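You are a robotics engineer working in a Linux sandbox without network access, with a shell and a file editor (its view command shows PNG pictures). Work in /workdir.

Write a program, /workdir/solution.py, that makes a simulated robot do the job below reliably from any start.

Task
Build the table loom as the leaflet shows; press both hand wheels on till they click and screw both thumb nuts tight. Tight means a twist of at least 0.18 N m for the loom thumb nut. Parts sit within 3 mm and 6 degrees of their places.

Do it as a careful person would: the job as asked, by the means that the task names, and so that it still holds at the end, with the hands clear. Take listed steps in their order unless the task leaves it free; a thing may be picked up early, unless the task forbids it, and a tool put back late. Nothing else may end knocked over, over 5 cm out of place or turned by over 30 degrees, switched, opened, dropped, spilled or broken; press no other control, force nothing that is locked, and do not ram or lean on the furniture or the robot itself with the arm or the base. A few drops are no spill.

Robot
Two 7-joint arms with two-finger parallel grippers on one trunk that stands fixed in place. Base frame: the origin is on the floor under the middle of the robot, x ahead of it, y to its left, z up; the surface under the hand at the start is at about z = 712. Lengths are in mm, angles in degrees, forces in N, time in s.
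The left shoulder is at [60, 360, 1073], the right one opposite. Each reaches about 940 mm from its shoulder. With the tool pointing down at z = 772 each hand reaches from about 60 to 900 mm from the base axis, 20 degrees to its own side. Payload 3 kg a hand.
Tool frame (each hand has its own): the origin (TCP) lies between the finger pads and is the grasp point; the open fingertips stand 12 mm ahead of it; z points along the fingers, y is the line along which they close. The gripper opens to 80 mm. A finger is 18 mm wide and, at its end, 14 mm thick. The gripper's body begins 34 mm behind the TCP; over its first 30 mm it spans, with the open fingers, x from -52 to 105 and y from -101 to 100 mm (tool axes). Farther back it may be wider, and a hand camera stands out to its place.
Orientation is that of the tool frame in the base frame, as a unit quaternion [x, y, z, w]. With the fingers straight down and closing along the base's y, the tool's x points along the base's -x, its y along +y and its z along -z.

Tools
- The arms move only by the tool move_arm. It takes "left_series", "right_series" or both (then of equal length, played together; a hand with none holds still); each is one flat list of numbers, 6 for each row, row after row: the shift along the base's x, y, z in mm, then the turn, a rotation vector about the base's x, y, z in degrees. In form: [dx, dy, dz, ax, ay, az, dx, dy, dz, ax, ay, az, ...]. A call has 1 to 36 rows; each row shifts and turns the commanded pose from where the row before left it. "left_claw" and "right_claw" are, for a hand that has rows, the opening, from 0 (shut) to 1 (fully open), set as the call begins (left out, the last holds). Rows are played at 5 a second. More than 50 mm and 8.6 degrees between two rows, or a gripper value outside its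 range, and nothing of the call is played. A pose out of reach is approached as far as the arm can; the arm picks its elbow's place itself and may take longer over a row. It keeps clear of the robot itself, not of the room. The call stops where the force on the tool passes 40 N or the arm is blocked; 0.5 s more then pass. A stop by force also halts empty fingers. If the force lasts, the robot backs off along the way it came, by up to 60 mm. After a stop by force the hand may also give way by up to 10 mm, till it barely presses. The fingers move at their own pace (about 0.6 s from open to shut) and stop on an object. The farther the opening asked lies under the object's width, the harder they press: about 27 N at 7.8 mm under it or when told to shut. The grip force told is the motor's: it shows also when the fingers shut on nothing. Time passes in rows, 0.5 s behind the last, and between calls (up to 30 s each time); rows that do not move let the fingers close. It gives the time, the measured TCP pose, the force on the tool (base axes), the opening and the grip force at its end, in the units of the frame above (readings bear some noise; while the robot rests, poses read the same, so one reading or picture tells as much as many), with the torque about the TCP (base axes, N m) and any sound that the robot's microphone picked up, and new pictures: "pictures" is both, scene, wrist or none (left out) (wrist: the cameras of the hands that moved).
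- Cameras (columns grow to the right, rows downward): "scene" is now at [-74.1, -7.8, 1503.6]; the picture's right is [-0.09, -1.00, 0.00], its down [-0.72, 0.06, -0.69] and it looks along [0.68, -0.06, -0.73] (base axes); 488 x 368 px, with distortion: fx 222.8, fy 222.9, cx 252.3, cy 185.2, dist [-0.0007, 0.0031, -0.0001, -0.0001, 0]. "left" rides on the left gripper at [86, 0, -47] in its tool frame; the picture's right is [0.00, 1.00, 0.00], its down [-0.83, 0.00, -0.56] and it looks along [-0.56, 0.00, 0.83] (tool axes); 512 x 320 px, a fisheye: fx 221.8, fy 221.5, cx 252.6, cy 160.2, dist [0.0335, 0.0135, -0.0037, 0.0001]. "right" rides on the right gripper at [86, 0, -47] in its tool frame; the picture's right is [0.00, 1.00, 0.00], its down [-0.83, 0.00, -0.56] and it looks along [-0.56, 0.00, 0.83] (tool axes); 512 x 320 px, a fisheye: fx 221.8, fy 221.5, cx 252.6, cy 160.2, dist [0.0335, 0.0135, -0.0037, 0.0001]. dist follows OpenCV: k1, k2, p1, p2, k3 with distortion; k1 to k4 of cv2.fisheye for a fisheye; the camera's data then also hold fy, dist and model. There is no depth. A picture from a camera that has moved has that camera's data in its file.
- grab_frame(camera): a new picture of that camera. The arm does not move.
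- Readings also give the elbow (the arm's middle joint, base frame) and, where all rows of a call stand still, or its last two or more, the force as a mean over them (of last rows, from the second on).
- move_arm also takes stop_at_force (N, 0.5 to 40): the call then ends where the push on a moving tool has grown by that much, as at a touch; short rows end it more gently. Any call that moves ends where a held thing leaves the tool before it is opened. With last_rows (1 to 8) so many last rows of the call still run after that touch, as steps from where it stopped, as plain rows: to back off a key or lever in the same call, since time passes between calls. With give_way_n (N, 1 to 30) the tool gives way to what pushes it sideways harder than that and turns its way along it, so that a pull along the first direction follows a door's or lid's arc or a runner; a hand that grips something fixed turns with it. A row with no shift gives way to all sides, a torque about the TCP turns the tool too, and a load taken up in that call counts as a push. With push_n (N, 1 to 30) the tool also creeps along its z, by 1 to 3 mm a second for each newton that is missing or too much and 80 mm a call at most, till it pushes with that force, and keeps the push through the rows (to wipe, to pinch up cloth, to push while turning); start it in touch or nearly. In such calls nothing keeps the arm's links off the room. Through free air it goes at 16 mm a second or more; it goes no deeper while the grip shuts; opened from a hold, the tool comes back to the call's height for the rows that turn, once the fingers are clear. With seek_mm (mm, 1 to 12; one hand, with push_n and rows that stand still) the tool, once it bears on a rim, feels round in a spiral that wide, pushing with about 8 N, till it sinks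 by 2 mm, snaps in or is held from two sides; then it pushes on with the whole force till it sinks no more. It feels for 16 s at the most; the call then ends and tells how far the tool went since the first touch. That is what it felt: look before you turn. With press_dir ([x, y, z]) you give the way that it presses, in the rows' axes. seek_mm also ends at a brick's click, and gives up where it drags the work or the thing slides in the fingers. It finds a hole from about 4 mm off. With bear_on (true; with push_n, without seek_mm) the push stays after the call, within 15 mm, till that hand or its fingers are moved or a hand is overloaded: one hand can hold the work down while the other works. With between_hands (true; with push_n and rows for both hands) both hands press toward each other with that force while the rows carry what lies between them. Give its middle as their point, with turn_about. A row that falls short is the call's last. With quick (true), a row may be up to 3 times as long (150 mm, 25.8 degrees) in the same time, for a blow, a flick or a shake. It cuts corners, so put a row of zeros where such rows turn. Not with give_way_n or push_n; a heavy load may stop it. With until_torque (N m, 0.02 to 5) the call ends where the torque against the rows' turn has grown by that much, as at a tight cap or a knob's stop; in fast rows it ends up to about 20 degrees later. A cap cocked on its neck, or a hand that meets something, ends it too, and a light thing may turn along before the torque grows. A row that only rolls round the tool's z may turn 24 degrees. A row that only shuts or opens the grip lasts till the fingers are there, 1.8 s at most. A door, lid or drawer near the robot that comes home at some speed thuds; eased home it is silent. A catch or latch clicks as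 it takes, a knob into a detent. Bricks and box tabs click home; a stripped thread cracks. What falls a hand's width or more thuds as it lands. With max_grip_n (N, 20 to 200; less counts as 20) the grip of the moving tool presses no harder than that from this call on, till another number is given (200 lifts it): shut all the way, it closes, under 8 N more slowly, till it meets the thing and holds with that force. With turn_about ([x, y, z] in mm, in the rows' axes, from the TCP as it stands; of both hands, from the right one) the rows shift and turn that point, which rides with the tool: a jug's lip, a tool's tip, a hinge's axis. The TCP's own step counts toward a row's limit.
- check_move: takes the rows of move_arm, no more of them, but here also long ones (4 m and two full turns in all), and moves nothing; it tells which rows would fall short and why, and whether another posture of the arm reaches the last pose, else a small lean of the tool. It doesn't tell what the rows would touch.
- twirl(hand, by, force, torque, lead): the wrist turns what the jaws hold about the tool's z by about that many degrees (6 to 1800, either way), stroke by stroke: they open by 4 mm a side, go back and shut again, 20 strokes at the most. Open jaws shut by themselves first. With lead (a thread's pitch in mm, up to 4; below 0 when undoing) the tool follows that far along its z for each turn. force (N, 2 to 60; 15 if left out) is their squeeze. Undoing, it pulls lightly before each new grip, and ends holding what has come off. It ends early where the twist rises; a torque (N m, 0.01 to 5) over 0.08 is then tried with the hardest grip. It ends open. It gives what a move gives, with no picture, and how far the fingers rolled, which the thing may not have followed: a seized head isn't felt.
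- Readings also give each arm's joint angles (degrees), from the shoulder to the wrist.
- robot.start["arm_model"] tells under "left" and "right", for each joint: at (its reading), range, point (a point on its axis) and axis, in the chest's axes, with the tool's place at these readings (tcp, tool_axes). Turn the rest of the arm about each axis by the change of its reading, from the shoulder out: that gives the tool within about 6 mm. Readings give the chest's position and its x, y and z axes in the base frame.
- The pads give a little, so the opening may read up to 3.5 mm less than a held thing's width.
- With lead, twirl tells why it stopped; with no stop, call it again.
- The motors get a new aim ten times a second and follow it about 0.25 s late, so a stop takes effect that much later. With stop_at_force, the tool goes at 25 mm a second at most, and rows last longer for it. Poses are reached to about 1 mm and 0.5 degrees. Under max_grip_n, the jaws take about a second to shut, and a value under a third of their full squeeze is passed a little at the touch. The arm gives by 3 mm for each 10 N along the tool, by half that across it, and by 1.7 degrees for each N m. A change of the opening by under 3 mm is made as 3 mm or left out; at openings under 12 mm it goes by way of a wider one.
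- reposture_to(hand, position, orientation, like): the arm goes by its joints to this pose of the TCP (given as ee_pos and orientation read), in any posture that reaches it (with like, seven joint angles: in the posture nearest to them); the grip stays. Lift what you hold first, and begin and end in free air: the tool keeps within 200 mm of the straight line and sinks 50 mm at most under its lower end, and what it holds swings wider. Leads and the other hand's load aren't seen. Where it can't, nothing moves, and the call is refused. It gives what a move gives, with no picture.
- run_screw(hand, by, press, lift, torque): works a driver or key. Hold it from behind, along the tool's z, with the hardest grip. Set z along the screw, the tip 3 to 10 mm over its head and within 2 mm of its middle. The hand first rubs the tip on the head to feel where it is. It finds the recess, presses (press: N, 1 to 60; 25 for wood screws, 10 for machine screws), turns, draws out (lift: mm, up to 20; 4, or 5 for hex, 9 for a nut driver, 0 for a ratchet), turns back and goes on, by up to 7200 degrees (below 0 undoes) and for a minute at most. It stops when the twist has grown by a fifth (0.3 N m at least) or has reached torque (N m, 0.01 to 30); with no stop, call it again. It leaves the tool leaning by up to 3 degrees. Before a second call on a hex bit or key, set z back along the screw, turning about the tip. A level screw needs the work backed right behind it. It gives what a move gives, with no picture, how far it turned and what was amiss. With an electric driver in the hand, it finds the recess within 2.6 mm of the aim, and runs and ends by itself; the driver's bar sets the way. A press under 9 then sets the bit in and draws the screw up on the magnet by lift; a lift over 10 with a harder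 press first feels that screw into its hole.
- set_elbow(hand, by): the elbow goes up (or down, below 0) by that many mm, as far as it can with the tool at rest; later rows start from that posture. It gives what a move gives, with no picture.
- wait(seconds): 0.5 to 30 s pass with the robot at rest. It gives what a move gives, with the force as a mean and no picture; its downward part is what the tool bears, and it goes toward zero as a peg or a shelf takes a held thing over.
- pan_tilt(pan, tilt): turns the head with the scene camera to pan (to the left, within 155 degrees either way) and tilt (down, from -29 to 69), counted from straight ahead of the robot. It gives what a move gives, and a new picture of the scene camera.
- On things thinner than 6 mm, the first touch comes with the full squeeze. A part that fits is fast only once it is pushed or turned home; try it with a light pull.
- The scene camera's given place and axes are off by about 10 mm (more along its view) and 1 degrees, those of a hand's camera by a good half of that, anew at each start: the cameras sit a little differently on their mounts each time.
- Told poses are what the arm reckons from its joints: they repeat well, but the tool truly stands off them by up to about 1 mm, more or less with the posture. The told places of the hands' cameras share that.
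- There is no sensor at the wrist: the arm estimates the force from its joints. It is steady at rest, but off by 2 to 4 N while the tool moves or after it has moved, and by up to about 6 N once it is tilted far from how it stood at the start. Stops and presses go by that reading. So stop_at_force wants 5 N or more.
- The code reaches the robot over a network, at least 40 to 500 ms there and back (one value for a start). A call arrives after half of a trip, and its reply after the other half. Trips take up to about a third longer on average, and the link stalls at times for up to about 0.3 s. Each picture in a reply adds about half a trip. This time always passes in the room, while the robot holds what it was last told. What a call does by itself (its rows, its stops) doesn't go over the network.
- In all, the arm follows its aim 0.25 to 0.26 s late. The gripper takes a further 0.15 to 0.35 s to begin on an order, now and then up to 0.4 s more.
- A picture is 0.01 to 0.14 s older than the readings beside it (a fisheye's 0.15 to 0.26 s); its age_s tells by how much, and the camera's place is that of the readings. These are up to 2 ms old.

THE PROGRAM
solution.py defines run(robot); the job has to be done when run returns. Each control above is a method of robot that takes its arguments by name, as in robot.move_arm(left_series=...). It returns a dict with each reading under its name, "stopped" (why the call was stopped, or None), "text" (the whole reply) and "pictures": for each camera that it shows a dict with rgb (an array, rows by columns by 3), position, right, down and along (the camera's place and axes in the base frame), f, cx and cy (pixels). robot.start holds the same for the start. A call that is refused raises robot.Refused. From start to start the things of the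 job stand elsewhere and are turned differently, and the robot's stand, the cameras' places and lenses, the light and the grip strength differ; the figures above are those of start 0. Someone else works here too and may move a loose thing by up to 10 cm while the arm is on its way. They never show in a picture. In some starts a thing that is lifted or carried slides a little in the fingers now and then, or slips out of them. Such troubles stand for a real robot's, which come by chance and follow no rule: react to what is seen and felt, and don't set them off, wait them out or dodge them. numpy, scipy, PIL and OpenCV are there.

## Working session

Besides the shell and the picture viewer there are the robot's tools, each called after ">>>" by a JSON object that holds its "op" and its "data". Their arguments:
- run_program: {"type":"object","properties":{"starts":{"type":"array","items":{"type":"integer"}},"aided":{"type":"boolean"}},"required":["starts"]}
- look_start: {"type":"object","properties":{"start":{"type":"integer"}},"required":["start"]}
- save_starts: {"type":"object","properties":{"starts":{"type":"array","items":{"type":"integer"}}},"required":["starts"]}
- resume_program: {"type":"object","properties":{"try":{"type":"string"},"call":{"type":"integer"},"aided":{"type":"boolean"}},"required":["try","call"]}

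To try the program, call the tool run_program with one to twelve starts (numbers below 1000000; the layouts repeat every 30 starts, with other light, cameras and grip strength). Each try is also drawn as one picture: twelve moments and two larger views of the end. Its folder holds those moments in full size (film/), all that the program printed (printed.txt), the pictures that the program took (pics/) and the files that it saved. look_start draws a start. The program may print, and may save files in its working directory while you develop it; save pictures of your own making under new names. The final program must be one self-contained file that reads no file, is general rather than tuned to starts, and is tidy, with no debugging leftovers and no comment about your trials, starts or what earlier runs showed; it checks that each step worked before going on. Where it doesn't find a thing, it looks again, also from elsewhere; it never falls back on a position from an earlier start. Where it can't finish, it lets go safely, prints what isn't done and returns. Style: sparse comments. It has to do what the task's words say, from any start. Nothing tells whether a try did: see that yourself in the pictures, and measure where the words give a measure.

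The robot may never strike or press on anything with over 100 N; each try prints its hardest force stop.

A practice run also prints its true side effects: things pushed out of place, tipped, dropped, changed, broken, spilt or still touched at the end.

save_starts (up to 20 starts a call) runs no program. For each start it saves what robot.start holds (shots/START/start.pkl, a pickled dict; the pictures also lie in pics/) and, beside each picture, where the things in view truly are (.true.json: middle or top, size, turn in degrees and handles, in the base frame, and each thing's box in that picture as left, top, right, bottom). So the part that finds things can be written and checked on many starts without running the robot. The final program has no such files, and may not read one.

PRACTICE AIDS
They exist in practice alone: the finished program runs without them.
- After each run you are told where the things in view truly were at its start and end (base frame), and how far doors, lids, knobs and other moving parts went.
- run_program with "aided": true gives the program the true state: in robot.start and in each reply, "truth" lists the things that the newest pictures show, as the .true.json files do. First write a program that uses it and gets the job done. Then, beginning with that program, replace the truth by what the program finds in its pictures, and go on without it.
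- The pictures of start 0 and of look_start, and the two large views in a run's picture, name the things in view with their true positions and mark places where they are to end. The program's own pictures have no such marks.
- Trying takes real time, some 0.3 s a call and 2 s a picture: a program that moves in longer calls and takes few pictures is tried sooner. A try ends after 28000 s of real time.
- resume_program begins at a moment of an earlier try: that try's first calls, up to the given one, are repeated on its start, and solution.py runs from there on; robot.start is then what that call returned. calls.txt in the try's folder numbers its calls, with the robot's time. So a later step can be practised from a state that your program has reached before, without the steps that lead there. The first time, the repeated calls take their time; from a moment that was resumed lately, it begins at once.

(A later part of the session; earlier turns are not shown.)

```bash
cd /workdir && cat src/i_build.py
```

```text
# ---------------------------------------------------------------- building

TWIST, PITCH, STROKE, FREE_TURNING = 0.24, 1.0, 180, 1900
RIB_SPACING, BETWEEN_RIBS = 60, 24.0
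# For long parts that go into a closed slot: their lower corner, the slot's depth, the first dip and the tilt for it.
HOOKS = {"side": ((80, 0, -10), 10, 5.5, 3.5), "shuttle": ((37, 0, -8), 5, 2.75, 5.0),
         **dict.fromkeys(HEDDLES, ((52.4, 0, 0), 81.3, 4.5, 4.0))}
PATIENCE = 20


def least_mark(thing):
    """Wooden parts stand out less against the wooden loom."""
    return GLIMPSED if "wood" in COLOURS.get(thing.kind, ("wood",)) else 0.8


class Builder(Observer):
    def descend(self, arm, goal):
        """Lowers the open hand by feel; gives whether the way was free."""
        for pace in (5, 3, 3):
            if not arm.feel(goal, pace) or arm.pose[2, 3] < goal[2, 3] + 2.5:
                return True
            blocked = "blocked" in self.link.state["stopped"]
            arm.go(shift(0, 0, 2) @ arm.aim)
            if blocked:
                self.scene.failures += [(arm, goal)] * 5
                break
        return False

    def seize(self, arm, goal, least, most):
        """Goes down and shuts the fingers; comes back unless they meet something of a width in that range."""
        start, opening = arm.aim, arm.width
        if self.descend(arm, goal) and least < arm.grip(0) < most:
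            return True
        self.scene.failures.append((arm, goal))
        arm.grip(opening)
        arm.go(start, pace=15)
        return False

    def grasp(self, thing, move):
        """Looks at the thing from just above it, and takes it."""
        arm, scene = move.arm, self.scene
        tips = apply(thing.pose @ move.reach, box(9, move.opening / 2 + 14, (12,)))[:, 2].min()
        above = shift(0, 0, max(35, apply(thing.pose, thing.shape.corners)[:, 2].max() + 16 - tips))
        self.travel(arm, above @ thing.pose @ move.reach, move.opening)
        view = self.look(arm, thing.middle)
        seen, mark = track([view], thing, scene.screens(thing), (1.5, 1.5, 0.4, 0.7, 0.7, 50 / thing.shape.radius))
        thing.sure = False
        # It may be hidden from here; when looks from elsewhere keep showing it in its place, they have to do.
        if mark > SEEN and norm(seen.middle - thing.middle) < 4:
            thing.pose = seen.pose
        elif thing.setbacks < 3:
            raise Trouble(f"the {thing.kind} is not as last seen")
        self.glide(arm, above @ thing.pose @ move.reach)
        if not self.seize(arm, thing.pose @ move.reach, move.width - 3, move.opening - 4):
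            raise Trouble(f"no grip on the {thing.kind}")
        reach = inv(thing.pose) @ arm.pose
        thing.origin, arm.load, arm.gripped, arm.slid = thing.pose, thing, arm.width, arm.width > move.width + 2.5
        arm.hold = arm.first_hold = reach if arm.slid else squared(reach, move.hold, thing.kind in HEDDLES)

    def lift(self, arm):
        thing, start = arm.load, arm.aim
        stuck = arm.feel(shift(0, 0, 25) @ start, 5, 6 if self.scene.perched(thing) else 25)
        self.check_load(arm)
        if stuck:
            arm.slid = True
            self.descend(arm, start)
            self.let_go(arm, Z)
            raise Trouble(f"the {thing.kind} is stuck")

    def gauge(self, arm, near):
        """Looks how the load sits between the fingers; gives whether it has stayed as it was."""
        view, thing, hold = self.look(arm, near), arm.load, arm.first_hold
        down = arm.pose @ turn(Y, np.degrees(np.arctan2(-arm.pose[2, 0], -arm.pose[2, 2])))
        # It has stayed put, sunk under its weight, or been pushed about; the wilder guess has to fit clearly better.
        held, sway = thing.at(arm.pose @ inv(hold)), 0.2 if thing.kind in HEDDLES else 1.5
        tries = [track([view], thing.at(shift(0, 0, -sunk) @ held.pose), self.scene.screens(), spread, 800, down)
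                 for sunk, spread in ((0, (1, .4, .7, .4, sway, .4)), (4, (1, .4, 4, .4, sway, .4)), (0, (4, .4, 4, .4, 9, .4)))]
        trusts = 1, 0.94 * (tries[1][0].middle[2] < held.middle[2]), 0.72
        k = np.argmax([mark * trust for (_, mark), trust in zip(tries, trusts)])
        seen, mark = tries[k]
        if mark > GLIMPSED:
            arm.hold = inv(seen.pose) @ arm.pose
            arm.first_hold = arm.hold if k else hold
        moved = norm(apply(inv(arm.first_hold), thing.shape.corners) - apply(inv(hold), thing.shape.corners)).max()
        doubtful = k == 2 and thing.kind not in LOOSE or thing.kind in TALL and (moved > 5 or mark < least_mark(thing))
        arm.slid |= abs(arm.width - arm.gripped) > 2.5 or doubtful and thing.handled < 3
        return not arm.slid and moved < 4

    def jiggle(self, arm):
        """Rubs the load round on what it has met, so that it may drop in."""
        turns = np.arange(1, 17) * np.pi / 4
        here = shift(0, 0, -2) @ arm.aim
        arm.play([shift(min(a / 4, 2) * np.array([np.cos(a), np.sin(a), 0])) @ here @ turn(Z, 0.5 * np.sin(1.5 * a))
                  for a in turns] + [here, arm.aim])

    def hook(self, arm, goal, end):
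        """Dips one end of the load into its slot, draws it up to the slot's end and levels it."""
        corner, depth, dip, tilt = HOOKS[arm.load.kind]
        corner = shift(np.multiply(corner, (end, 1, 1)))
        over, dipped, drawn, level = (
            goal @ shift(end * along, 0, height) @ corner @ turn(Y, end * deg) @ inv(corner) @ arm.hold
            for along, height, deg in ((-3, depth + 4, tilt), (-3, depth - dip, tilt), (1.1, depth - dip, tilt),
                                       (1.1, depth - dip, 0)))
        return arm.feel(over) or arm.feel(dipped, 2) or arm.feel(drawn, 1) or arm.feel(level, 1.5)

    def thread(self, arm, goal, end):
        """Lowers a heddle until its top rail is between the sides; gives whether it caught."""
        for along in (-0.7, -2.6, 1.4):
            if arm.feel(goal @ shift(end * along, 0, 18) @ arm.hold):
                break
            if not arm.feel(goal @ shift(end * along, 0, 6) @ arm.hold, 2):
                return False
        return True

    def lower(self, arm, goal, entry, exact):
        """Leads the load to its goal by feel; gives whether it got there."""
        way, short, wheel = -unit(entry), np.inf, abs(entry[2]) < 1
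        may_jiggle = exact and arm.load.kind == "key"
        slack = 6 if arm.load.kind == "side" else min(5, 0.2 * norm(entry))
        for _ in range(6):
            touched = arm.feel(shift((3 if wheel else 6) * way) @ goal @ arm.hold, 3)
            self.check_load(arm)
            before, short = short, step(arm.pose, goal @ arm.hold)[:3] @ way
            # A wheel that misses its stub first pushes the beam ahead of it, so it has to get beyond its goal.
            if not touched or short < (-1.5 if wheel else 0.5):
                return True
            if short > before - 0.7 or wheel and short < 6:
                if not (may_jiggle and slack <= short < 12):
                    return not wheel and short < slack
                self.jiggle(arm)
                may_jiggle = False
            elif short > 6 and (arm.load.kind in HEDDLES or not self.gauge(arm, goal[:3, 3])):
                break
        return False

    def fits(self, arm, goal):
        """Whether the load is still held well enough for its seat."""
        pose = self.scene.kit @ goal @ arm.hold
        return not arm.slid and clearance(HAND, [pose], self.scene.obstacles(), arm.width)[0] > -1.5

    def put(self, arm, goal, entry, exact=True):
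        """Brings the load into a pose in the kit's frame, against the direction of `entry`; gives whether it got there."""
        scene, kind = self.scene, arm.load.kind
        before, near = shift(entry) @ goal, apply(scene.kit, goal[:3, 3])
        self.travel(arm, shift(0, 0, 20) @ scene.kit @ before @ arm.hold)
        self.gauge(arm, near)
        asides = [0 * Y, 0 * Y] + [s * axis for axis in (np.cross(Y, unit(entry)), Y) for s in (-1.8, 1.8)]
        for aside, end in zip(asides, itertools.cycle((1, -1))):
            for _ in range(3):
                if exact and not self.fits(arm, goal):
                    return False
                self.glide(arm, scene.kit @ before @ arm.hold, pace=10, rest=1)
                steady = self.gauge(arm, near)
                if norm(step(arm.aim, scene.kit @ before @ arm.hold)) < 2 and (steady or not exact):
                    break
            self.glide(arm, scene.kit @ shift(aside) @ before @ arm.hold)
            start, aim = arm.aim, scene.kit @ shift(aside) @ goal
            touched = exact and kind in HOOKS and self.hook(arm, aim, end)
            caught = exact and kind in HEDDLES and (touched or self.thread(arm, aim, end))
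            if not caught and self.lower(arm, aim, scene.kit[:3, :3] @ entry, exact):
                return True
            arm.feel(start, 5, 25)
            # A heddle that has caught turns between the fingers, which its end-on view does not show.
            arm.slid |= kind in HEDDLES
            self.askew |= exact
        return False

    def let_go(self, arm, way):
        thing, arm.load = arm.load, None
        thing.pose, thing.handled, thing.sure = arm.pose @ inv(arm.hold), thing.handled + 1, not arm.slid
        arm.grip(arm.width + RELEASE)
        arm.go(shift(32 * way) @ arm.aim, pace=10, rest=1)

    def set_down(self, arm, goal):
        """Puts the load on the mat or back into its holder, if need be on whatever it meets there."""
        thing = arm.load
        if not self.put(arm, goal, (15 if thing.kind in LOOSE else 25) * Z, exact=False):
            arm.slid = True
            self.descend(arm, shift(0, 0, -40) @ arm.aim)
        self.let_go(arm, Z)
        thing.pose, thing.sure = self.scene.kit @ goal, thing.sure and np.abs(goal[2, :3]).max() > 0.999

    def hand_over(self, giver, pose, hold, width):
        """Passes the load to the other hand, and gives that hand."""
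        thing, taker, back = giver.load, next(arm for arm in self.arms if arm is not giver), shift(0, 0, -40)
        self.travel(giver, pose @ giver.hold)
        self.gauge(giver, pose[:3, 3])
        held = thing.at(giver.pose @ inv(giver.hold))
        self.travel(taker, held.pose @ hold @ back @ back, width + 12, alone=False)
        self.glide(taker, held.pose @ hold @ back, pace=15, rest=1)
        held, mark = track([taker.snap()], held, fingers(giver.pose, giver.width), (1.5, 1.5, 1.5, 1, 1, 1))
        self.glide(taker, held.pose @ hold @ back)
        taken = mark > GLIMPSED and not taker.feel(held.pose @ hold) and abs(taker.grip(0) - width) < 4
        loser = giver if taken else taker
        loser.grip(loser.width + 12)
        loser.go(loser.aim @ back @ back, pace=15)
        if not taken:
            giver.slid = True
            raise Trouble(f"the other hand missed the {thing.kind}")
        giver.load, taker.load, taker.gripped, taker.slid = None, thing, taker.width, True
        taker.hold = taker.first_hold = hold
        return taker

    def shows_seated(self, seat, views):
        """Whether the views show the seat's part in its place, and where they show it."""
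        thing, others = seat.part, self.scene.screens(seat.part)
        frame, play = shift(thing.middle) @ turn(rotvec(self.scene.kit)), np.array([1 + 2 * (thing.kind == "wheel"), 0.7, 0.7])
        (_, mark), (seen, rival) = (track(views, thing, others, k * np.r_[play, np.full(3, 30 / thing.shape.radius)], 800, frame)
                                    for k in (1, 4))
        miss = step(thing.pose, seen.pose)
        close = rival < mark + 0.12 or norm(miss[:3] / play) < 3 and norm(miss[3:]) < 4
        # From one side alone, a cocked key may look much like a seated one.
        doubt = 0.3 * (thing.kind == "key" and len(views) == 1)
        return mark > least_mark(thing) + doubt and close, seen.pose

    def check_seat(self, seat, views):
        """Makes sure that the seat's part is in its place, from more sides if in doubt."""
        thing = seat.part
        thing.pose = min((self.scene.kit @ seat.pose @ T for T in seat.turns), key=lambda T: norm(step(T, thing.pose)))
        for k in range(3):
            if k == len(views):
                views.append(self.look_at(thing, views, thing.shape.radius + np.array([100, 130, 170])))
            seated, pose = self.shows_seated(seat, views)
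            if seated:
                return
        seat.done = False
        if not seat.fast or thing.kind == "wheel" and self.link.pops:
            seat.part, seat.fast, thing.pose, thing.sure = None, False, pose, False
        raise Trouble(f"the {thing.kind} does not sit right")

    def carry(self, thing, seats, aside=False):
        if not thing.sure:
            self.inspect(thing)
        move = self.scene.plan(thing, seats, aside)
        thing.setbacks += 1
        if not move:
            thing.sure = False
            self.slide_heddles(thing)
            raise Trouble(f"no way to take the {thing.kind}")
        arm, seat = move.arm, move.seat
        self.grasp(thing, move)
        self.lift(arm)
        thing.setbacks, clicks = 0, self.link.clicks
        if move.handover and not arm.slid:
            arm, thing.origin = self.hand_over(arm, *move.handover), self.scene.kit @ move.goal
        if arm.slid or not seat:
            return self.set_down(arm, self.scene.resting_place(arm) if arm.slid else move.goal)
        if not self.put(arm, move.goal, seat.entry):
            arm.slid = True
            raise Trouble(f"the {thing.kind} does not go in")
        self.let_go(arm, unit(self.scene.kit[:3, :3] @ seat.entry))
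        view = self.look(arm, thing.middle)
        seat.part, seat.clicks = thing, clicks
        self.confirm(seat, view)

    def confirm(self, seat, *views):
        self.check_seat(seat, list(views))
        seat.done = seat.kind not in ("wheel", "nut")

    def spare(self, kind):
        seated = [s.part for s in self.scene.seats]
        return [t for t in self.scene.parts if t.kind == kind and t not in seated]

    def free_seats(self, kind):
        return [s for s in self.scene.seats if s.kind == kind and not s.part]

    def clear_way(self):
        """Sets aside the loose things that the rising loom would shut in."""
        scene = self.scene
        for thing in [t for kind in LOOSE for t in self.spare(kind) if not t.handled and t.setbacks < 4]:
            x, y, _ = apply(inv(scene.kit), thing.middle)
            if x > -150 and abs(y) < 230:
                if not thing.sure:
                    self.inspect(thing)
                seats = self.free_seats(thing.kind)
                if x > 0 and scene.pickups(thing)[0].min() > 5:
                    self.slide_heddles(thing)
                if scene.pickups(thing, seats[0])[0].min() > scene.pickups(thing)[0].min() + 1.5:
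                    self.carry(thing, seats, aside=True)

    def slide_heddles(self, thing):
        """Draws the heddles forward into the next holder, if that opens the way to the thing."""
        scene = self.scene
        goals = {t: shift(-58, y, MAT_Z) @ turn(Z, yaw)
                 for kind, y, yaw in (("blue heddle", 225, 0), ("yellow heddle", 167.5, 3)) for t in self.spare(kind)}
        rests = [t.pose for t in goals]
        for t, goal in goals.items():
            t.pose = scene.kit @ goal
        cost, lanes = scene.pickups(thing)[0].min(), [t.boxes for t in goals]
        for t, pose in zip(goals, rests):
            t.pose = pose
        blockers = [t for kind in LOOSE for t in self.spare(kind) if any(t.boxes.gaps(lane).min() < 6 for lane in lanes)]
        if cost >= scene.pickups(thing)[0].min() - 1 or any(np.isinf(scene.pickups(t)[0].min()) for t in blockers):
            return
        for t in blockers:
            self.carry(t, self.free_seats(t.kind), aside=True)
        for t, goal in goals.items():
            if norm(step(t.pose, scene.kit @ goal)) > 8:
                self.slide(t, goal)

    def slide(self, heddle, goal):
        scene = self.scene
        holds = np.array([tool((42, 0, 83), yaw, lean) for yaw in (0, 180) for lean in SLIGHT])
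        cost = sum(scene.strain(pose @ holds, 25.0, scene.obstacles(heddle)) for pose in (heddle.pose, scene.kit @ goal))
        k, j = np.unravel_index(cost.argmin(), cost.shape)
        if np.isfinite(cost[k, j]):
            arm = self.arms[k]
            self.grasp(heddle, Move(cost[k, j], arm, holds[j], holds[j], 9.4, 25.0, goal))
            arm.feel(scene.kit @ goal @ arm.hold)
            self.check_load(arm)
            self.let_go(arm, Z)

    def straighten(self):
        """Sets the sides upright in their slots by shutting the fingers on their studs."""
        scene, self.askew = self.scene, False
        for seat in [s for s in scene.seats[:2] if s.part and self.free_seats("bar")]:
            poses = np.array([tool((seat.pose[0, 3], 0, 118), yaw, lean) for yaw in (90, -90) for lean in SLIGHT])
            cost = scene.strain(scene.kit @ poses, 70.0, scene.obstacles(seat.part))
            k, j = np.unravel_index(cost.argmin(), cost.shape)
            if np.isfinite(cost[k, j]):
                arm = self.arms[k]
                self.travel(arm, shift(0, 0, 35) @ scene.kit @ poses[j], 70)
                self.look(arm, apply(scene.kit, poses[j, :3, 3]))
                if self.seize(arm, scene.kit @ poses[j], 3, 9):
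                    arm.grip(30)
                    arm.go(shift(0, 0, 35) @ arm.aim, pace=15)

    def press(self, seat):
        """Pushes a wheel along its stub till it clicks, while the other hand holds the loom."""
        scene, clicks, width = self.scene, seat.clicks, self.scene.handles()[1]
        for holder, hold, presser, touch in scene.press_postures(seat.part)[:1]:
            way = scene.kit[:3, 0]
            self.travel(holder, shift(0, 0, 60) @ hold, min(width + 48, 80))
            if not self.seize(holder, hold, width - 3, width + 3):
                raise Trouble("no hold on the loom")
            try:
                holder.go(shift(0, 0, -4) @ hold, pace=1)
                self.travel(presser, shift(-22 * way) @ touch, 0, alone=False)
                presser.go(shift(-5 * way) @ touch, pace=6)
                rest = presser.force
                for depth in np.arange(-3.5, 24, 1.5):
                    stopped = presser.go(shift(depth * way) @ touch)
                    beyond = step(touch, presser.pose)[:3] @ way
                    if stopped or self.link.clicks > clicks or (rest - presser.force) @ way > 33 or beyond > 12:
                        break
                presser.go(shift(-22 * way) @ touch, pace=5)
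            finally:
                holder.go(hold, pace=1)
                holder.grip(width + 18)
                holder.go(shift(0, 0, 60) @ hold, pace=15)
            attempt(self.travel, presser, presser.home, None, False)
            scene.failures += [(presser, touch)] * (self.link.clicks == clicks)
        if self.link.clicks == clicks:
            self.check_seat(seat, [])
            if not seat.fast:
                raise Trouble("the wheel does not click")
        seat.done, seat.fast, self.askew = True, True, not self.free_seats("wheel")

    def screw(self, arm, seat, start):
        """Turns a nut stroke by stroke, at the end in small steps, until it bears the twist."""
        deg, torques = 0, []
        for _ in range(20):
            arm.go(start @ turn(Z, deg))
            torques.append(arm.torque)
            free = seat.turned < FREE_TURNING
            width = arm.grip(0, max_grip_n=20 if free else 36)
            if not 20 < width < 28:
                return
            seat.fast, seat.turned = True, seat.turned - deg
            for deg in [*range(deg + 12, STROKE, 12)] * (not free) + [STROKE]:
                stopped = arm.go(start @ shift(0, 0, PITCH * deg / 360) @ turn(Z, deg), until_torque=0.5)
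                torques.append(arm.torque)
                width, slipped = min(width, arm.width), arm.width > width + 0.55
                hard = stopped or slipped or min(torques[-2:]) - np.median(torques[-12:]) > TWIST
                if hard:
                    break
            # The reading wanders while the arm moves, but its fall at letting go is true.
            # To ride up a rib, the pads have to pass a peak of well over the twist.
            arm.grip(34)
            seat.turned, twist = seat.turned + deg, torques[-1] - arm.torque
            if hard and not free and twist > (TWIST / 2 if slipped else TWIST):
                seat.done = True
                return print(f"The {seat} bore {max(torques[-2:]) - arm.torque:.2f} N m after {seat.turned / 360:.2f} turns.")
            # The next grip comes just past the middle between two ribs: short of it, it would jerk the nut loose.
            deg = (deg + (3 if width < BETWEEN_RIBS + 0.3 * free else 18)) % RIB_SPACING

    def tighten(self, seat):
        scene, nut = self.scene, seat.part
        poses = np.array([tool((*seat.pose[:2, 3], NUT_HOME + 10), yaw) for yaw in range(180, -180, -15)])
        cost = scene.strain(scene.kit @ poses, 38.0, scene.obstacles(nut))
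        cost += [np.abs(arm.chain.split(scene.kit @ poses)[2] + 45) / 30 for arm in self.arms]
        cost = np.max([np.roll(cost, -k, 1) for k in range(STROKE // 15 + 1)], 0)
        k, j = np.unravel_index(cost.argmin(), cost.shape)
        arm = self.arms[k]
        self.travel(arm, shift(0, 0, 30) @ scene.kit @ poses[j] @ turn(Z, STROKE / 2), 38)
        seen, mark = track([self.look(arm, nut.middle)], nut, scene.screens(nut), (1.5, 1.5, 1.5, 1, 1, 0))
        if mark > SEEN:
            start = shift((seen.middle - nut.middle) * (1, 1, 0)) @ scene.kit @ poses[j]
            arm.go(shift(0, 0, 20) @ start, pace=10)
            if self.descend(arm, start):
                self.screw(arm, seat, start)
            arm.grip(38, max_grip_n=200)
            arm.go(shift(0, 0, 35) @ arm.aim, pace=10, rest=1)
        seat.pose[2, 3] = NUT_HOME if seat.done else max(NUT_HOME, NUT_START - PITCH * seat.turned / 360)
        self.check_seat(seat, [self.look(arm, nut.middle)])
        if not seat.done:
            raise Trouble("the nut does not get tight")

    def review(self):
        """Makes sure that nothing has been shaken out; the keys go first in a jolt, and a wheel comes off with a pop."""
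        kinds = ["key"] + ["wheel"] * self.link.pops + ["beam", "rod"] * self.shaken
        for seat, thing in [(s, s.part) for s in self.scene.seats if s.kind in kinds]:
            attempt(self.check_seat, seat, [])
            if not seat.part:
                self.shaken = True
                attempt(self.inspect, thing)
        wheels = [s for s in self.scene.seats if s.kind == "wheel" and s.done]
        for seat in wheels * (self.link.clicks - self.link.pops < len(wheels)):
            seat.done, seat.clicks = False, self.link.clicks

    def advance(self, seat):
        scene = self.scene
        while scene.lost:
            thing = scene.lost.pop()
            self.search(thing.kind, thing)
        if seat.turned > 4 * FREE_TURNING:
            raise Trouble("the nut spins freely")
        if seat.part:
            return {"wheel": self.press, "nut": self.tighten}.get(seat.kind, self.confirm)(seat)
        if seat.kind == "side":
            self.clear_way()
        if self.askew:
            self.straighten()
        if not self.spare(seat.kind):
            self.search(seat.kind)
        thing = min(self.spare(seat.kind), key=lambda t: (t.setbacks // 2, abs(apply(inv(scene.kit), t.middle)[1] - 290)))
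        self.carry(thing, self.free_seats(seat.kind) if seat.kind == "key" else [seat])

    def free_hands(self):
        for arm in self.arms:
            if arm.load:
                self.set_down(arm, self.scene.resting_place(arm))

    def withdraw(self):
        self.free_hands()
        for arm in self.arms:
            self.travel(arm, arm.home, alone=False)

    def undone(self):
        return [seat for seat in self.scene.seats if not seat.done]

    def build(self):
        if not (attempt(self.survey) or attempt(self.survey)):
            return
        fewest, idle = len(self.undone()), 0
        while self.undone() and idle < PATIENCE:
            if attempt(self.free_hands):
                attempt(self.advance, self.undone()[0])
            if not self.undone():
                self.review()
            idle = 0 if len(self.undone()) < fewest else idle + 1
            fewest = min(fewest, len(self.undone()))
        any(attempt(self.withdraw) for _ in range(3))


def run(robot):
    builder = Builder(robot)
    builder.build()
    undone = ", ".join(map(str, builder.undone()))
    print(f"Not done: {undone}." if undone else "The loom is built.")
```

```bash
cd /workdir && cat src/g_plan.py
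```

```text
# ---------------------------------------------------------------- planning

class Seat:
    """A part's place in the kit's frame; `entry` leads from there to where the part is still free."""

    def __init__(self, kind, pose, entry, turns=(np.eye(4), turn(Z, 180))):
        self.kind, self.pose, self.entry, self.turns = kind, pose, entry, turns
        self.part, self.done, self.fast, self.clicks, self.turned = None, False, False, 0, 0

    def __str__(self):
        x, y = self.pose[:2, 3].tolist()
        words = ["near" * (-70 < x < 0), "far" * (x > 0), "left" * (y > 20), "right" * (y < -20), self.kind]
        return " ".join(filter(None, words))


NUT_START, NUT_HOME, RAIL = 124.5, 118.5, 76.0
RELEASE, RISE, WRIST_ROOM = 7.0, 160.0, 105.0
LOOSE = ("key", "nut", "shuttle")
HEDDLES = ("blue heddle", "yellow heddle")
TALL = ("side",) + HEDDLES


def leaflet():
    across = turn(Z, 90)
    return ([Seat("side", shift(x, 0, 0) @ across, 17 * Z) for x in (-60, 60)]
            + [Seat("beam", shift(0, y, 30), 36 * Z, [np.eye(4)]) for y in (100, -100)]
            + [Seat("key", shift(x, y, 51) @ across, 19 * Z) for y in (100, -100) for x in (60, -60)]
            + [Seat("wheel", shift(-83, y, 30), -17 * X, [turn(X, a) for a in range(-30, 31, 15)]) for y in (100, -100)]
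            + [Seat("rod", shift(0, y, 42), 22 * Z) for y in (62, -62)]
            + [Seat("blue heddle", shift(0, 16, 20), 88 * Z), Seat("yellow heddle", shift(0, -16, 20), 88 * Z),
               Seat("bar", shift(0, 0, 107), 27 * Z)]
            + [Seat("nut", shift(x, 0, NUT_START), 11 * Z, [turn(Z, a) for a in range(0, 360, 90)]) for x in (60, -60)]
            + [Seat("shuttle", shift(0, 0, 115), 12 * Z)])


def grasps(*families):
    """Tool poses in a part's frame, the widths gripped and their costs."""
    rows = [(frame @ tool((0, 0, 0), yaw, lean) @ shift(x, 0, -back), width,
             cost + (back - backs[0]) ** 2 / 40 + abs(x) / 5)
            for frame, width, leans, backs, asides, cost in families
            for yaw, lean, back, x in itertools.product((0, 180), leans, backs, asides)]
    return [np.array(column) for column in zip(*rows)]


SLIGHT, ROUND, FINE = range(-30, 31, 10), range(-180, 180, 15), range(-178, 180, 4)
SELDOM = 3.0
SLANTS = [a + s * b for a in (0, 180) for s in (-1, 1) for b in (30, 40, 50, 60)]


def nips(frame, width, leans, a, b):
    """As a last resort, the fingertips take a pair of oblong faces by their outermost 6 mm."""
    return [(frame, width, [lean], [6 + np.abs(turn(Y, lean)[:3, 2]) @ (a, 0, b)], [0], 4 * SELDOM) for lean in leans]


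GRASPS = {
    "side": grasps((shift(0, 0, 92), 12, SLIGHT, [0, 3], [0], 0),
                   (shift(0, 0, 78) @ turn(Z, 90), 68, range(-115, 116, 5), [8, 12, 16], [0], SELDOM)),
    "beam": grasps(*[(shift(x, 0, 0), 25, SLIGHT, [3, 6], [0], abs(x) / 20) for x in (0, -25, 25)],
                   *[(shift(x, 0, 0) @ turn(X, roll), 25, SLIGHT[2:5], [8, 9.5], [0], SELDOM)
                     for roll in range(-20, 21, 5) for x in (0, -25, 25)]),
    "rod": grasps(*[(shift(x, 0, 0) @ turn(X, roll), 15.5, SLIGHT, [6, 7.5, 9], [0], abs(roll) / 15 + abs(x) / 20)
                    for roll in (0, -5, 5, -9, 9) for x in (0, -25, 25)]),
    **dict.fromkeys(HEDDLES, grasps(*[(shift(x, 0, RAIL), 9.4, SLIGHT[1:-1], [0], [0], SELDOM * abs(x) / 16)
                                      for x in (0, -16, 16, -32, 32)])),
    "key": grasps((shift(0, 0, 5), 18.4, ROUND, [2, 5, 8], [0], 0),
                  (shift(0, 0, 6) @ turn(Z, 90), 26, ROUND, [2, 5, 8, 11], [0], 0.3),
                  (turn(X, 90), 26, ROUND, [3, 6, 9], [0], 0.8),
                  (shift(0, 0, 5), 18.4, FINE, [6, 9], [-4, 0, 4], SELDOM),
                  (shift(0, 0, 5) @ turn(Z, 90), 26, FINE, [6, 9], [-4, 0, 4], SELDOM),
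                  *nips(shift(0, 0, 4), 18.4, FINE[::2], 12.6, 9), *nips(shift(0, 0, 4) @ turn(Z, 90), 26, FINE[::2], 9, 9),
                  *nips(shift(0, 0, 4) @ turn(X, 90), 18.4, SLANTS, 12.6, 9)),
    "wheel": grasps((np.eye(4), 39, ROUND, [2, 5], [0], 0), (np.eye(4), 39, ROUND, [8], [0], 2),
                    (np.eye(4), 39, FINE, [8], [-4, 4], SELDOM),
                    *[(turn(X, spin), 39, ROUND, [5, 8], [0], SELDOM) for spin in range(20, 180, 20)]),
    "bar": grasps(*[(shift(x, 0, 0), 52, SLIGHT, [3, 6, 9], [0], abs(x) / 15) for x in (0, -25, 25)]),
    "nut": grasps(*[(shift(0, 0, 2) @ turn(Z, yaw), 24, leans, backs, asides, 0) for yaw in range(0, 180, 20)
                    for leans, backs, asides in ((ROUND, [5, 8, 11], [0]),
                                                 ([-150, *ROUND[10:15], 150], [8, 11], [-4, 4]))]),
    "shuttle": grasps(*[(shift(x, 0, 0) @ turn(X, roll), width, leans, backs, [0], abs(x) / 12) for x in (0, -12, 12)
                        for roll, width, leans, backs in ((0, 22, ROUND[8:17], [6, 9, 12]), (90, 16.5, ROUND, [4, 8]),
                                                          (180, 22, ROUND[9:16], [6, 9]))]),
}
# By how much the closing fingers may roll and turn a thing on the ground.
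SKEWS = {"key": ([0, -10, 10], [0, -12, 12, -18, 18, -24, 24]), "nut": ([0, -8, 8, -15, 15], [0]),
         "shuttle": ([0, -10, 10, -20, 20], [0, -20, 20, -38, 38, -50, 50]),
         "beam": ([0, -12, 12], [0, -20, 20]), "rod": ([0], [0, -20, 20]), "bar": ([0, -10, 10], [0]),
         **dict.fromkeys(HEDDLES, ([0, -10, 10, -16, 16, -22, 22], [0]))}
# A key up on the loom may be rolled far, but any turn would wedge it in its slot.
PERCHED = [0, -10, 10, -20, 20, -30, 30, -40, 40]

HAND = Boxes.around(mirrored([box(9, (0, 14), (-6, 12)), box(10, (1, 18), (-12, -6)), box(10.5, (1, 22), (-18, -12)),
                              box(10.5, (1, 26), (-35, -18))], 1)
                    + [box(22, 103, (-48, -33)), box(28, 103, (-60, -48)), box(34, 104, (-110, -60)),
                       box((-54, -28), 17, (-80, -43)), box((70, 107), 17, (-80, -41)), box((30, 102), 17, (-125, -65)),
                       box(52, 52, (-260, -110)), box(95, 95, (-400, -230))])
JAWS = np.array([Y] * 4 + [-Y] * 4 + [0 * Y] * 8) / 2


def clearance(boxes, poses, obstacles, openings=None, rise=0.0):
    """For each pose how far the boxes keep from the obstacles."""
    poses, gaps = np.array(poses), [np.zeros(0)]
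    centres = boxes.centre + np.zeros((len(poses), 1, 1))
    if openings is not None:
        centres = centres + JAWS * np.reshape(openings, (-1, 1, 1))
    for k in range(0, len(poses), 60):
        R, p = poses[k:k + 60, :3, :3], poses[k:k + 60, None, :3, 3]
        group = Boxes((centres[k:k + 60] @ R.transpose(0, 2, 1) + p).reshape(-1, 3),
                      (R[:, None] @ boxes.axes).reshape(-1, 3, 3), np.tile(boxes.half, (len(R), 1)))
        gaps.append(group.gaps(obstacles, 16.0, rise).reshape(len(R), -1).min(1))
    return np.concatenate(gaps)


def leaning(poses):
    return np.degrees(np.arccos(np.clip(-poses[..., 2, 2], -1, 1)))


def squared(reach, hold, on_edge):
    """The tool's pose in a thing's frame once the pads have turned and pushed the thing onto the hold's closing line."""
    pivot = hold[:3, 3] * (1, 1, not on_edge)
    T = shift(pivot) @ swing(reach[:3, 1], hold[:3, 1]) @ shift(-pivot) @ reach
    return T @ shift(0, (hold - T)[:3, 3] @ hold[:3, 1], 0)


def touching(point, way, attitude):
    """The tool pose in which the shut fingertips, coming that way, first meet the point."""
    tips = apply(attitude, box(9, 14, (12,)))
    weight = np.exp(2 * (tips @ way - (tips @ way).max()))
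    return shift(point - weight @ tips / weight.sum()) @ attitude


def ways_up(thing):
    """The thing's own directions that may point up at a stopover, the best first."""
    up = thing.pose[2, :3]
    ways = [Z] + ([axis for axis in (X, -X, Y, -Y) if axis @ up > 0.5] or [X, Y] * int(up[2] < 0))
    return ways + [up] * all(angle(up, way) > 8 for way in ways)


class Move:
    """One pick and place: `reach` and `hold` are tool poses in the thing's frame before and after the fingers shut."""

    def __init__(self, cost, arm, reach, hold, width, opening, goal, seat=None, handover=None):
        self.cost, self.arm, self.reach, self.hold = cost, arm, reach, hold
        self.width, self.opening, self.goal, self.seat, self.handover = width, opening, goal, seat, handover


class Scene:
    """What is known to stand where, and what the arms can do among it."""

    def __init__(self, kit, arms):
        self.kit, self.arms, self.seats = kit, arms, leaflet()
        self.mat, self.base = Thing("mat", kit, MAT), Thing("base", kit, BASE)
        self.holders = [Thing("holder", kit, shape) for shape in HOLDERS]
        self.parts = [Thing(kind, kit @ pose) for kind, pose in NESTS]
        self.room = [Thing("table", kit, TABLE)]
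        self.failures, self.lost = [], []

    def move_kit(self, move):
        self.kit = move @ self.kit
        for thing in [self.mat, self.base] + self.standing():
            thing.pose = move @ thing.pose

    def standing(self, but=None):
        held = [arm.load for arm in self.arms]
        return self.holders + [t for t in self.parts if t is not but and t not in held]

    def screens(self, but=None):
        return [self.base] + self.standing(but) + self.room[1:]

    def perched(self, thing):
        return thing.kind == "key" and apply(inv(self.kit), thing.middle)[2] > 40

    def obstacles(self, but=None, until=None):
        """Boxes around everything, with the loom built up to a seat if one is given."""
        coming = self.seats[:self.seats.index(until)] if until else []
        ghosts = [Thing(s.kind, self.kit @ s.pose) for s in coming if not s.part and s.kind != until.kind]
        return Boxes.join([t.boxes for t in [self.mat, self.room[0]] + self.screens(but) + ghosts])

    def strain(self, poses, openings, obstacles, least=0.5, shut=None, steepest=66):
        """For each arm and tool pose how awkward it is to come down to; infinite where it can't be had."""
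        openings = np.broadcast_to(np.minimum(openings, 80), len(poses))
        cost = np.full((len(self.arms), len(poses)), np.inf)
        i = np.nonzero(leaning(poses) < steepest)[0]
        gap = clearance(HAND, poses[i], obstacles, openings[i], RISE)
        i, gap = i[gap > least], gap[gap > least]
        if shut is not None:
            gap = np.minimum(gap, clearance(HAND, poses[i], obstacles, shut[i]) + 1)
            i, gap = i[gap > least], gap[gap > least]
        for k, arm in enumerate(self.arms if len(i) else []):
            q, margin = arm.chain.solve(poses[i])
            ease = (leaning(poses[i]) / 45) ** 2 + 3 / (gap + 1 - min(least, 0.5)) + 5 / (np.abs(margin) + 1)
            wrist = arm.chain.forward(q)[2][:, 4]
            ease += np.maximum(-q[:, 5], 0) / 15 + np.maximum(WRIST_ROOM - obstacles.distances(wrist), 0) / 8
            for pose in [pose for who, pose in self.failures if who is arm]:
                apart = ((poses[i] - pose) ** 2 * (1, 1, 1, 1e-4)).sum((1, 2))
                ease += 3 * np.exp(-apart / 0.3)
            cost[k, i] = np.where(margin > 1.5, ease, np.inf)
        return cost

    def pickups(self, thing, until=None):
        """For each arm and grasp the least cost of taking the thing, with the reach and the opening for that."""
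        holds, widths, costs = GRASPS[thing.kind]
        # A leaning heddle is tipped up about its bottom edge.
        on_edge = thing.kind in HEDDLES
        pivot = thing.pose[:3, 3] if on_edge else thing.middle
        obstacles, plain = self.obstacles(thing, until), shift(-pivot) @ thing.pose @ holds
        across = unit(np.cross(plain[:, :3, 1], Z))
        cost = np.full((len(self.arms), len(holds)), np.inf)
        reach, opening = np.zeros(cost.shape + (4, 4)), np.zeros(cost.shape)
        if clearance(thing.shape.boxes, [shift(0, 0, 25) @ thing.pose], obstacles, None, RISE)[0] < -4:
            return cost, reach, opening
        rolls, skews = (PERCHED, [0]) if self.perched(thing) else SKEWS.get(thing.kind, ([0], [0]))
        turned = [shift(thing.middle + Z) @ turn(Z, skew / 2) @ shift(-thing.middle) @ thing.pose for skew in skews]
        room = clearance(thing.shape.boxes, turned, obstacles)
        least = 0.5 - 0.7 * min(thing.setbacks, 3)
        for roll, skew, play in itertools.product(rolls, np.compress(room > min(room[0], 0) - 3.5, skews), (16, 7)):
            poses = plain.copy()
            poses[:, :3] = Rotation.from_rotvec(np.radians(roll) * across).as_matrix() @ plain[:, :3]
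            poses = shift(pivot) @ turn(Z, skew) @ poses
            slant = np.radians(np.hypot(roll, skew))
            breadth = (widths + (2 * RAIL if on_edge else 18) * np.sin(slant)) / np.cos(slant) + play
            extra = costs + abs(skew) / 18 + abs(roll) / 10 + (16 - play) / 12
            if on_edge and roll:
                extra[np.abs(poses[:, 2, 1]) > np.abs(plain[:, 2, 1]) - 0.1] = np.inf
            i = np.nonzero(extra + (leaning(poses) / 45) ** 2 < np.minimum(cost.min() + 2.2, cost.min(0) - 0.3))[0]
            total = np.full(cost.shape, np.inf)
            total[:, i] = self.strain(poses[i], breadth[i], obstacles, least, widths[i]) + extra[i]
            k, g = np.nonzero(total < cost)
            cost[k, g], reach[k, g], opening[k, g] = total[k, g], inv(thing.pose) @ poses[g], breadth[g]
        return cost, reach, opening

    def free_places(self, thing):
        """Roomy places on the mat that the loom won't crowd, the handiest first."""
        places = lattice(np.arange(-170, 41, 15), np.arange(-325, 326, 15), MAT_Z).reshape(-1, 3)
        places = places[(places[:, 0] < -140) | (np.abs(places[:, 1]) > 220)]
        posts = Boxes.around([box(1, 1, (0, 40)) + p for p in places]).at(self.kit)
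        room = posts.gaps(Boxes.join([t.boxes for t in self.screens(thing)]), 42.0)
        merit, chosen = room - np.abs(apply(self.kit, places)[:, 1] + 100) / 30 - places[:, 0] / 30, []
        for i in np.argsort(-merit):
            if all(norm(places[i] - p) > 120 for p in chosen):
                chosen.append(places[i])
        return chosen[:4]

    def stopovers(self, thing):
        """Batches of poses in the kit's frame that set the thing down, each with the rank of its way up."""
        shape, screens = thing.shape, Boxes.join([t.boxes for t in self.screens(thing)])
        if thing.kind in TALL:
            poses = np.array([pose @ turn(Z, yaw) for kind, pose in NESTS if kind == thing.kind for yaw in (0, 180)])
            yield 0, poses[clearance(shape.boxes, self.kit @ poses, screens) > 0]
            return
        for place, (level, up) in itertools.product(self.free_places(thing), enumerate(ways_up(thing))):
            poses = [turn(Z, yaw) @ upright(up) for yaw in range(0, 360, 30)]
            poses = np.array([shift(place - Z * apply(T, shape.corners)[:, 2].min()) @ T for T in poses])
            yield level, poses[clearance(shape.boxes, self.kit @ poses, screens) > 8]

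    def plan(self, thing, seats, aside=False):
        """The first move on the thing's cheapest way to one of the seats; with `aside`, on a way with a stopover."""
        holds, widths, costs = GRASPS[thing.kind]
        cost, reach, opening = self.pickups(thing)
        used = np.isfinite(cost).any(0) | (costs < SELDOM)
        holds, widths, costs = holds[used], widths[used], costs[used]
        cost, reach, opening = cost[:, used], reach[:, used], opening[:, used]
        obstacles, moves = self.obstacles(thing, seats[0]), []

        def offer(goal, seat, rest):
            k, g = np.unravel_index((cost + rest).argmin(), cost.shape)
            if np.isfinite(cost[k, g] + rest[k, g]) and not (aside and seat):
                moves.append(Move(cost[k, g] + rest[k, g], self.arms[k], reach[k, g], holds[g], widths[g], opening[k, g],
                                  goal, seat))
            return rest

        onward = np.min([offer(s.pose @ T, s, self.strain(self.kit @ s.pose @ T @ holds, widths + RELEASE, obstacles))
                         for s in seats for T in s.turns], 0)
        detour = 1.5 + 2 * min(thing.handled, 2)
        for level, goals in self.stopovers(thing):
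            if all(m.cost > cost.min() + (detour + 3.5) * (1 + level) for m in moves) and np.isfinite(cost.min()):
                for goal in goals:
                    there = self.strain(self.kit @ goal @ holds, widths + 14, obstacles)
                    rest = min((there + costs + onward).min(), 15 + 8 * level)
                    onward = np.minimum(onward, offer(goal, None, there + detour + rest))
        if thing.kind in (*RESTS, "side") and all(m.cost > cost.min() + 12 for m in moves) and np.isfinite(cost.min()):
            moves += self.handovers(thing, holds, widths, costs, cost, reach, opening)
        return min(moves, key=lambda m: m.cost, default=None)

    def handovers(self, thing, holds, widths, costs, taking, reach, opening):
        """Moves that stand the thing upright by passing it from one hand to the other."""
        obstacles, middle = self.obstacles(thing), sum(arm.home[:3, 3] for arm in self.arms) / 2
        goals = [goal for level, batch in self.stopovers(thing) for goal in batch[::3] if not level]
        placing = np.array([self.strain(self.kit @ goal @ holds, widths + 14, obstacles) + costs for goal in goals])
        for k, arm in enumerate(self.arms if goals else []):
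            onward = placing[:, 1 - k].min(0)
            for g in [g for g in np.argsort(taking[k])[:30] if np.isfinite(taking[k, g])]:
                giver = Boxes(HAND.centre + JAWS * widths[g], HAND.axes, HAND.half).at(holds[g])
                h = np.nonzero(np.isfinite(onward) & (holds[:, :3, 2] @ holds[g, :3, 2] < 0.5))[0]
                gap = np.min([clearance(HAND, holds[h] @ shift(0, 0, -back), giver, widths[h] + play)
                              for back, play in ((0, 0), (0, 12), (15, 12))], 0)
                h, gap = h[gap > 2], gap[gap > 2]
                # The hands point at each other from their own sides, and as far downward as they can.
                across = arm.side * unit(holds[h, :3, 2] - holds[g, :3, 2])
                ahead = unit(np.cross(across, 0.1 * holds[g, :3, 0] - holds[h, :3, 2] - holds[g, :3, 2]))
                poses = np.tile(shift(middle - 90 * Z), (len(h), 1, 1))
                poses[:, :3, :3] = np.stack([ahead, across, np.cross(ahead, across)], 1)
                cost = (self.strain(poses @ holds[g], 40, obstacles, steepest=92)[k] + taking[k, g] + 5 / gap
                        + self.strain(poses @ holds[h], 40, obstacles, steepest=92)[1 - k] + onward[h])
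                for n in [n for n in np.argsort(cost)[:1] if np.isfinite(cost[n])]:
                    yield Move(cost[n], arm, reach[k, g], holds[g], widths[g], opening[k, g],
                               goals[placing[:, 1 - k, h[n]].argmin()], None, (poses[n], holds[h[n]], widths[h[n]]))

    def resting_place(self, arm):
        """Where, in the kit's frame, an arm can put its load down as it holds it now."""
        thing, places = arm.load, [(99, inv(self.kit) @ arm.load.origin)]
        astray = thing.kind in LOOSE or thing.kind in HEDDLES and angle(thing.origin[:3, 2], Z) > 8
        for level, goals in self.stopovers(thing) if astray else []:
            cost = self.strain(self.kit @ goals @ arm.hold, arm.width + 14, self.obstacles())[self.arms.index(arm)]
            places += zip(cost + 2 * level + len(places) / 20, goals)
        return min(places, key=lambda p: p[0])[1]

    def viewpoints(self, thing, taken, distances):
        """Arms and tool poses for a look at the thing from a new side, the best first."""
        choices = list(itertools.product(range(-180, 180, 30), (8, 30, 50), distances))
        poses = np.array([facing(thing.middle, *c) for c in choices])
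        cost = self.strain(poses, 80.0, self.obstacles(), 12)
        probes = thing.middle + np.vstack([np.eye(3), -np.eye(3)[:2]]) * min(thing.shape.radius * 0.6, 12)
        screens = [t for t in self.screens(thing) if norm(t.middle - thing.middle) < t.shape.radius + 150]
        for j in np.nonzero(np.isfinite(cost).any(0))[0]:
            eye = apply(poses[j], EYE)
            hidden = np.any([t.hides(eye, probes, 0) for t in screens] + [np.zeros(5, bool)], 0).mean()
            new = min([angle(eye - thing.middle, view.eye - thing.middle) for view in taken] + [55])
            cost[:, j] += 5 * hidden - new / 16 + choices[j][2] / 70
            cost[:, j] += [norm(step(arm.aim, poses[j]) * (1, 1, 1, 3, 3, 3)) / 700 for arm in self.arms]
        order = np.dstack(np.unravel_index(np.argsort(cost, None), cost.shape))[0]
        return [(self.arms[k], poses[j]) for k, j in order if np.isfinite(cost[k, j])]

    def handles(self):
        """The part by which a hand holds the loom still, its width and the tool poses for that."""
        for bar in [s.part for s in self.seats if s.kind == "bar" and s.part]:
            return bar, 52, bar.pose @ GRASPS["bar"][0]
        return self.seats[1].part, 12, self.kit @ [tool((60, 0, 93), yaw, lean) for yaw in (90, -90) for lean in SLIGHT]

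    def press_postures(self, wheel):
        """Ways for one hand to hold the loom while the other's fingertips touch the wheel."""
        handle, width, holds = self.handles()
        face = apply(inv(self.kit), wheel.middle) - 8 * X
        presses = self.kit @ [touching(face, X, turn(X, roll) @ turn(Y, -lean) @ tool((0, 0, 0), yaw))
                              for roll, lean, yaw in itertools.product(range(-45, 46, 15), (15, 30, 45), ROUND)]
        hold_cost = self.strain(holds, width + 18, self.obstacles(handle))
        press_cost = self.strain(shift(-6 * self.kit[:3, 0]) @ presses, 0.0, self.obstacles(), 4.5)
        press_cost -= (leaning(presses) / 55) ** 2
        ways = []
        for h, p in ((0, 1), (1, 0)):
            i, j = np.nonzero(np.isfinite(hold_cost[h]))[0], np.nonzero(np.isfinite(press_cost[p]))[0]
            if len(i) and len(j):
                a, b = self.arms[h].chain.balls(holds[i]), self.arms[p].chain.balls(presses[j])
                for m, own in zip(i, a):
                    apart = (norm(own[:, None, :3] - b[:, None, :, :3]) - own[:, None, 3] - b[:, None, :, 3]).min((1, 2))
                    cost = hold_cost[h, m] + press_cost[p, j] + np.maximum(62 - apart, 0) ** 2 / 800
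                    ways += [(cost[n], self.arms[h], holds[m], self.arms[p], presses[j[n]]) for n in np.argsort(cost)[:2]]
        return [way[1:] for way in sorted(ways, key=lambda w: w[0])]
```

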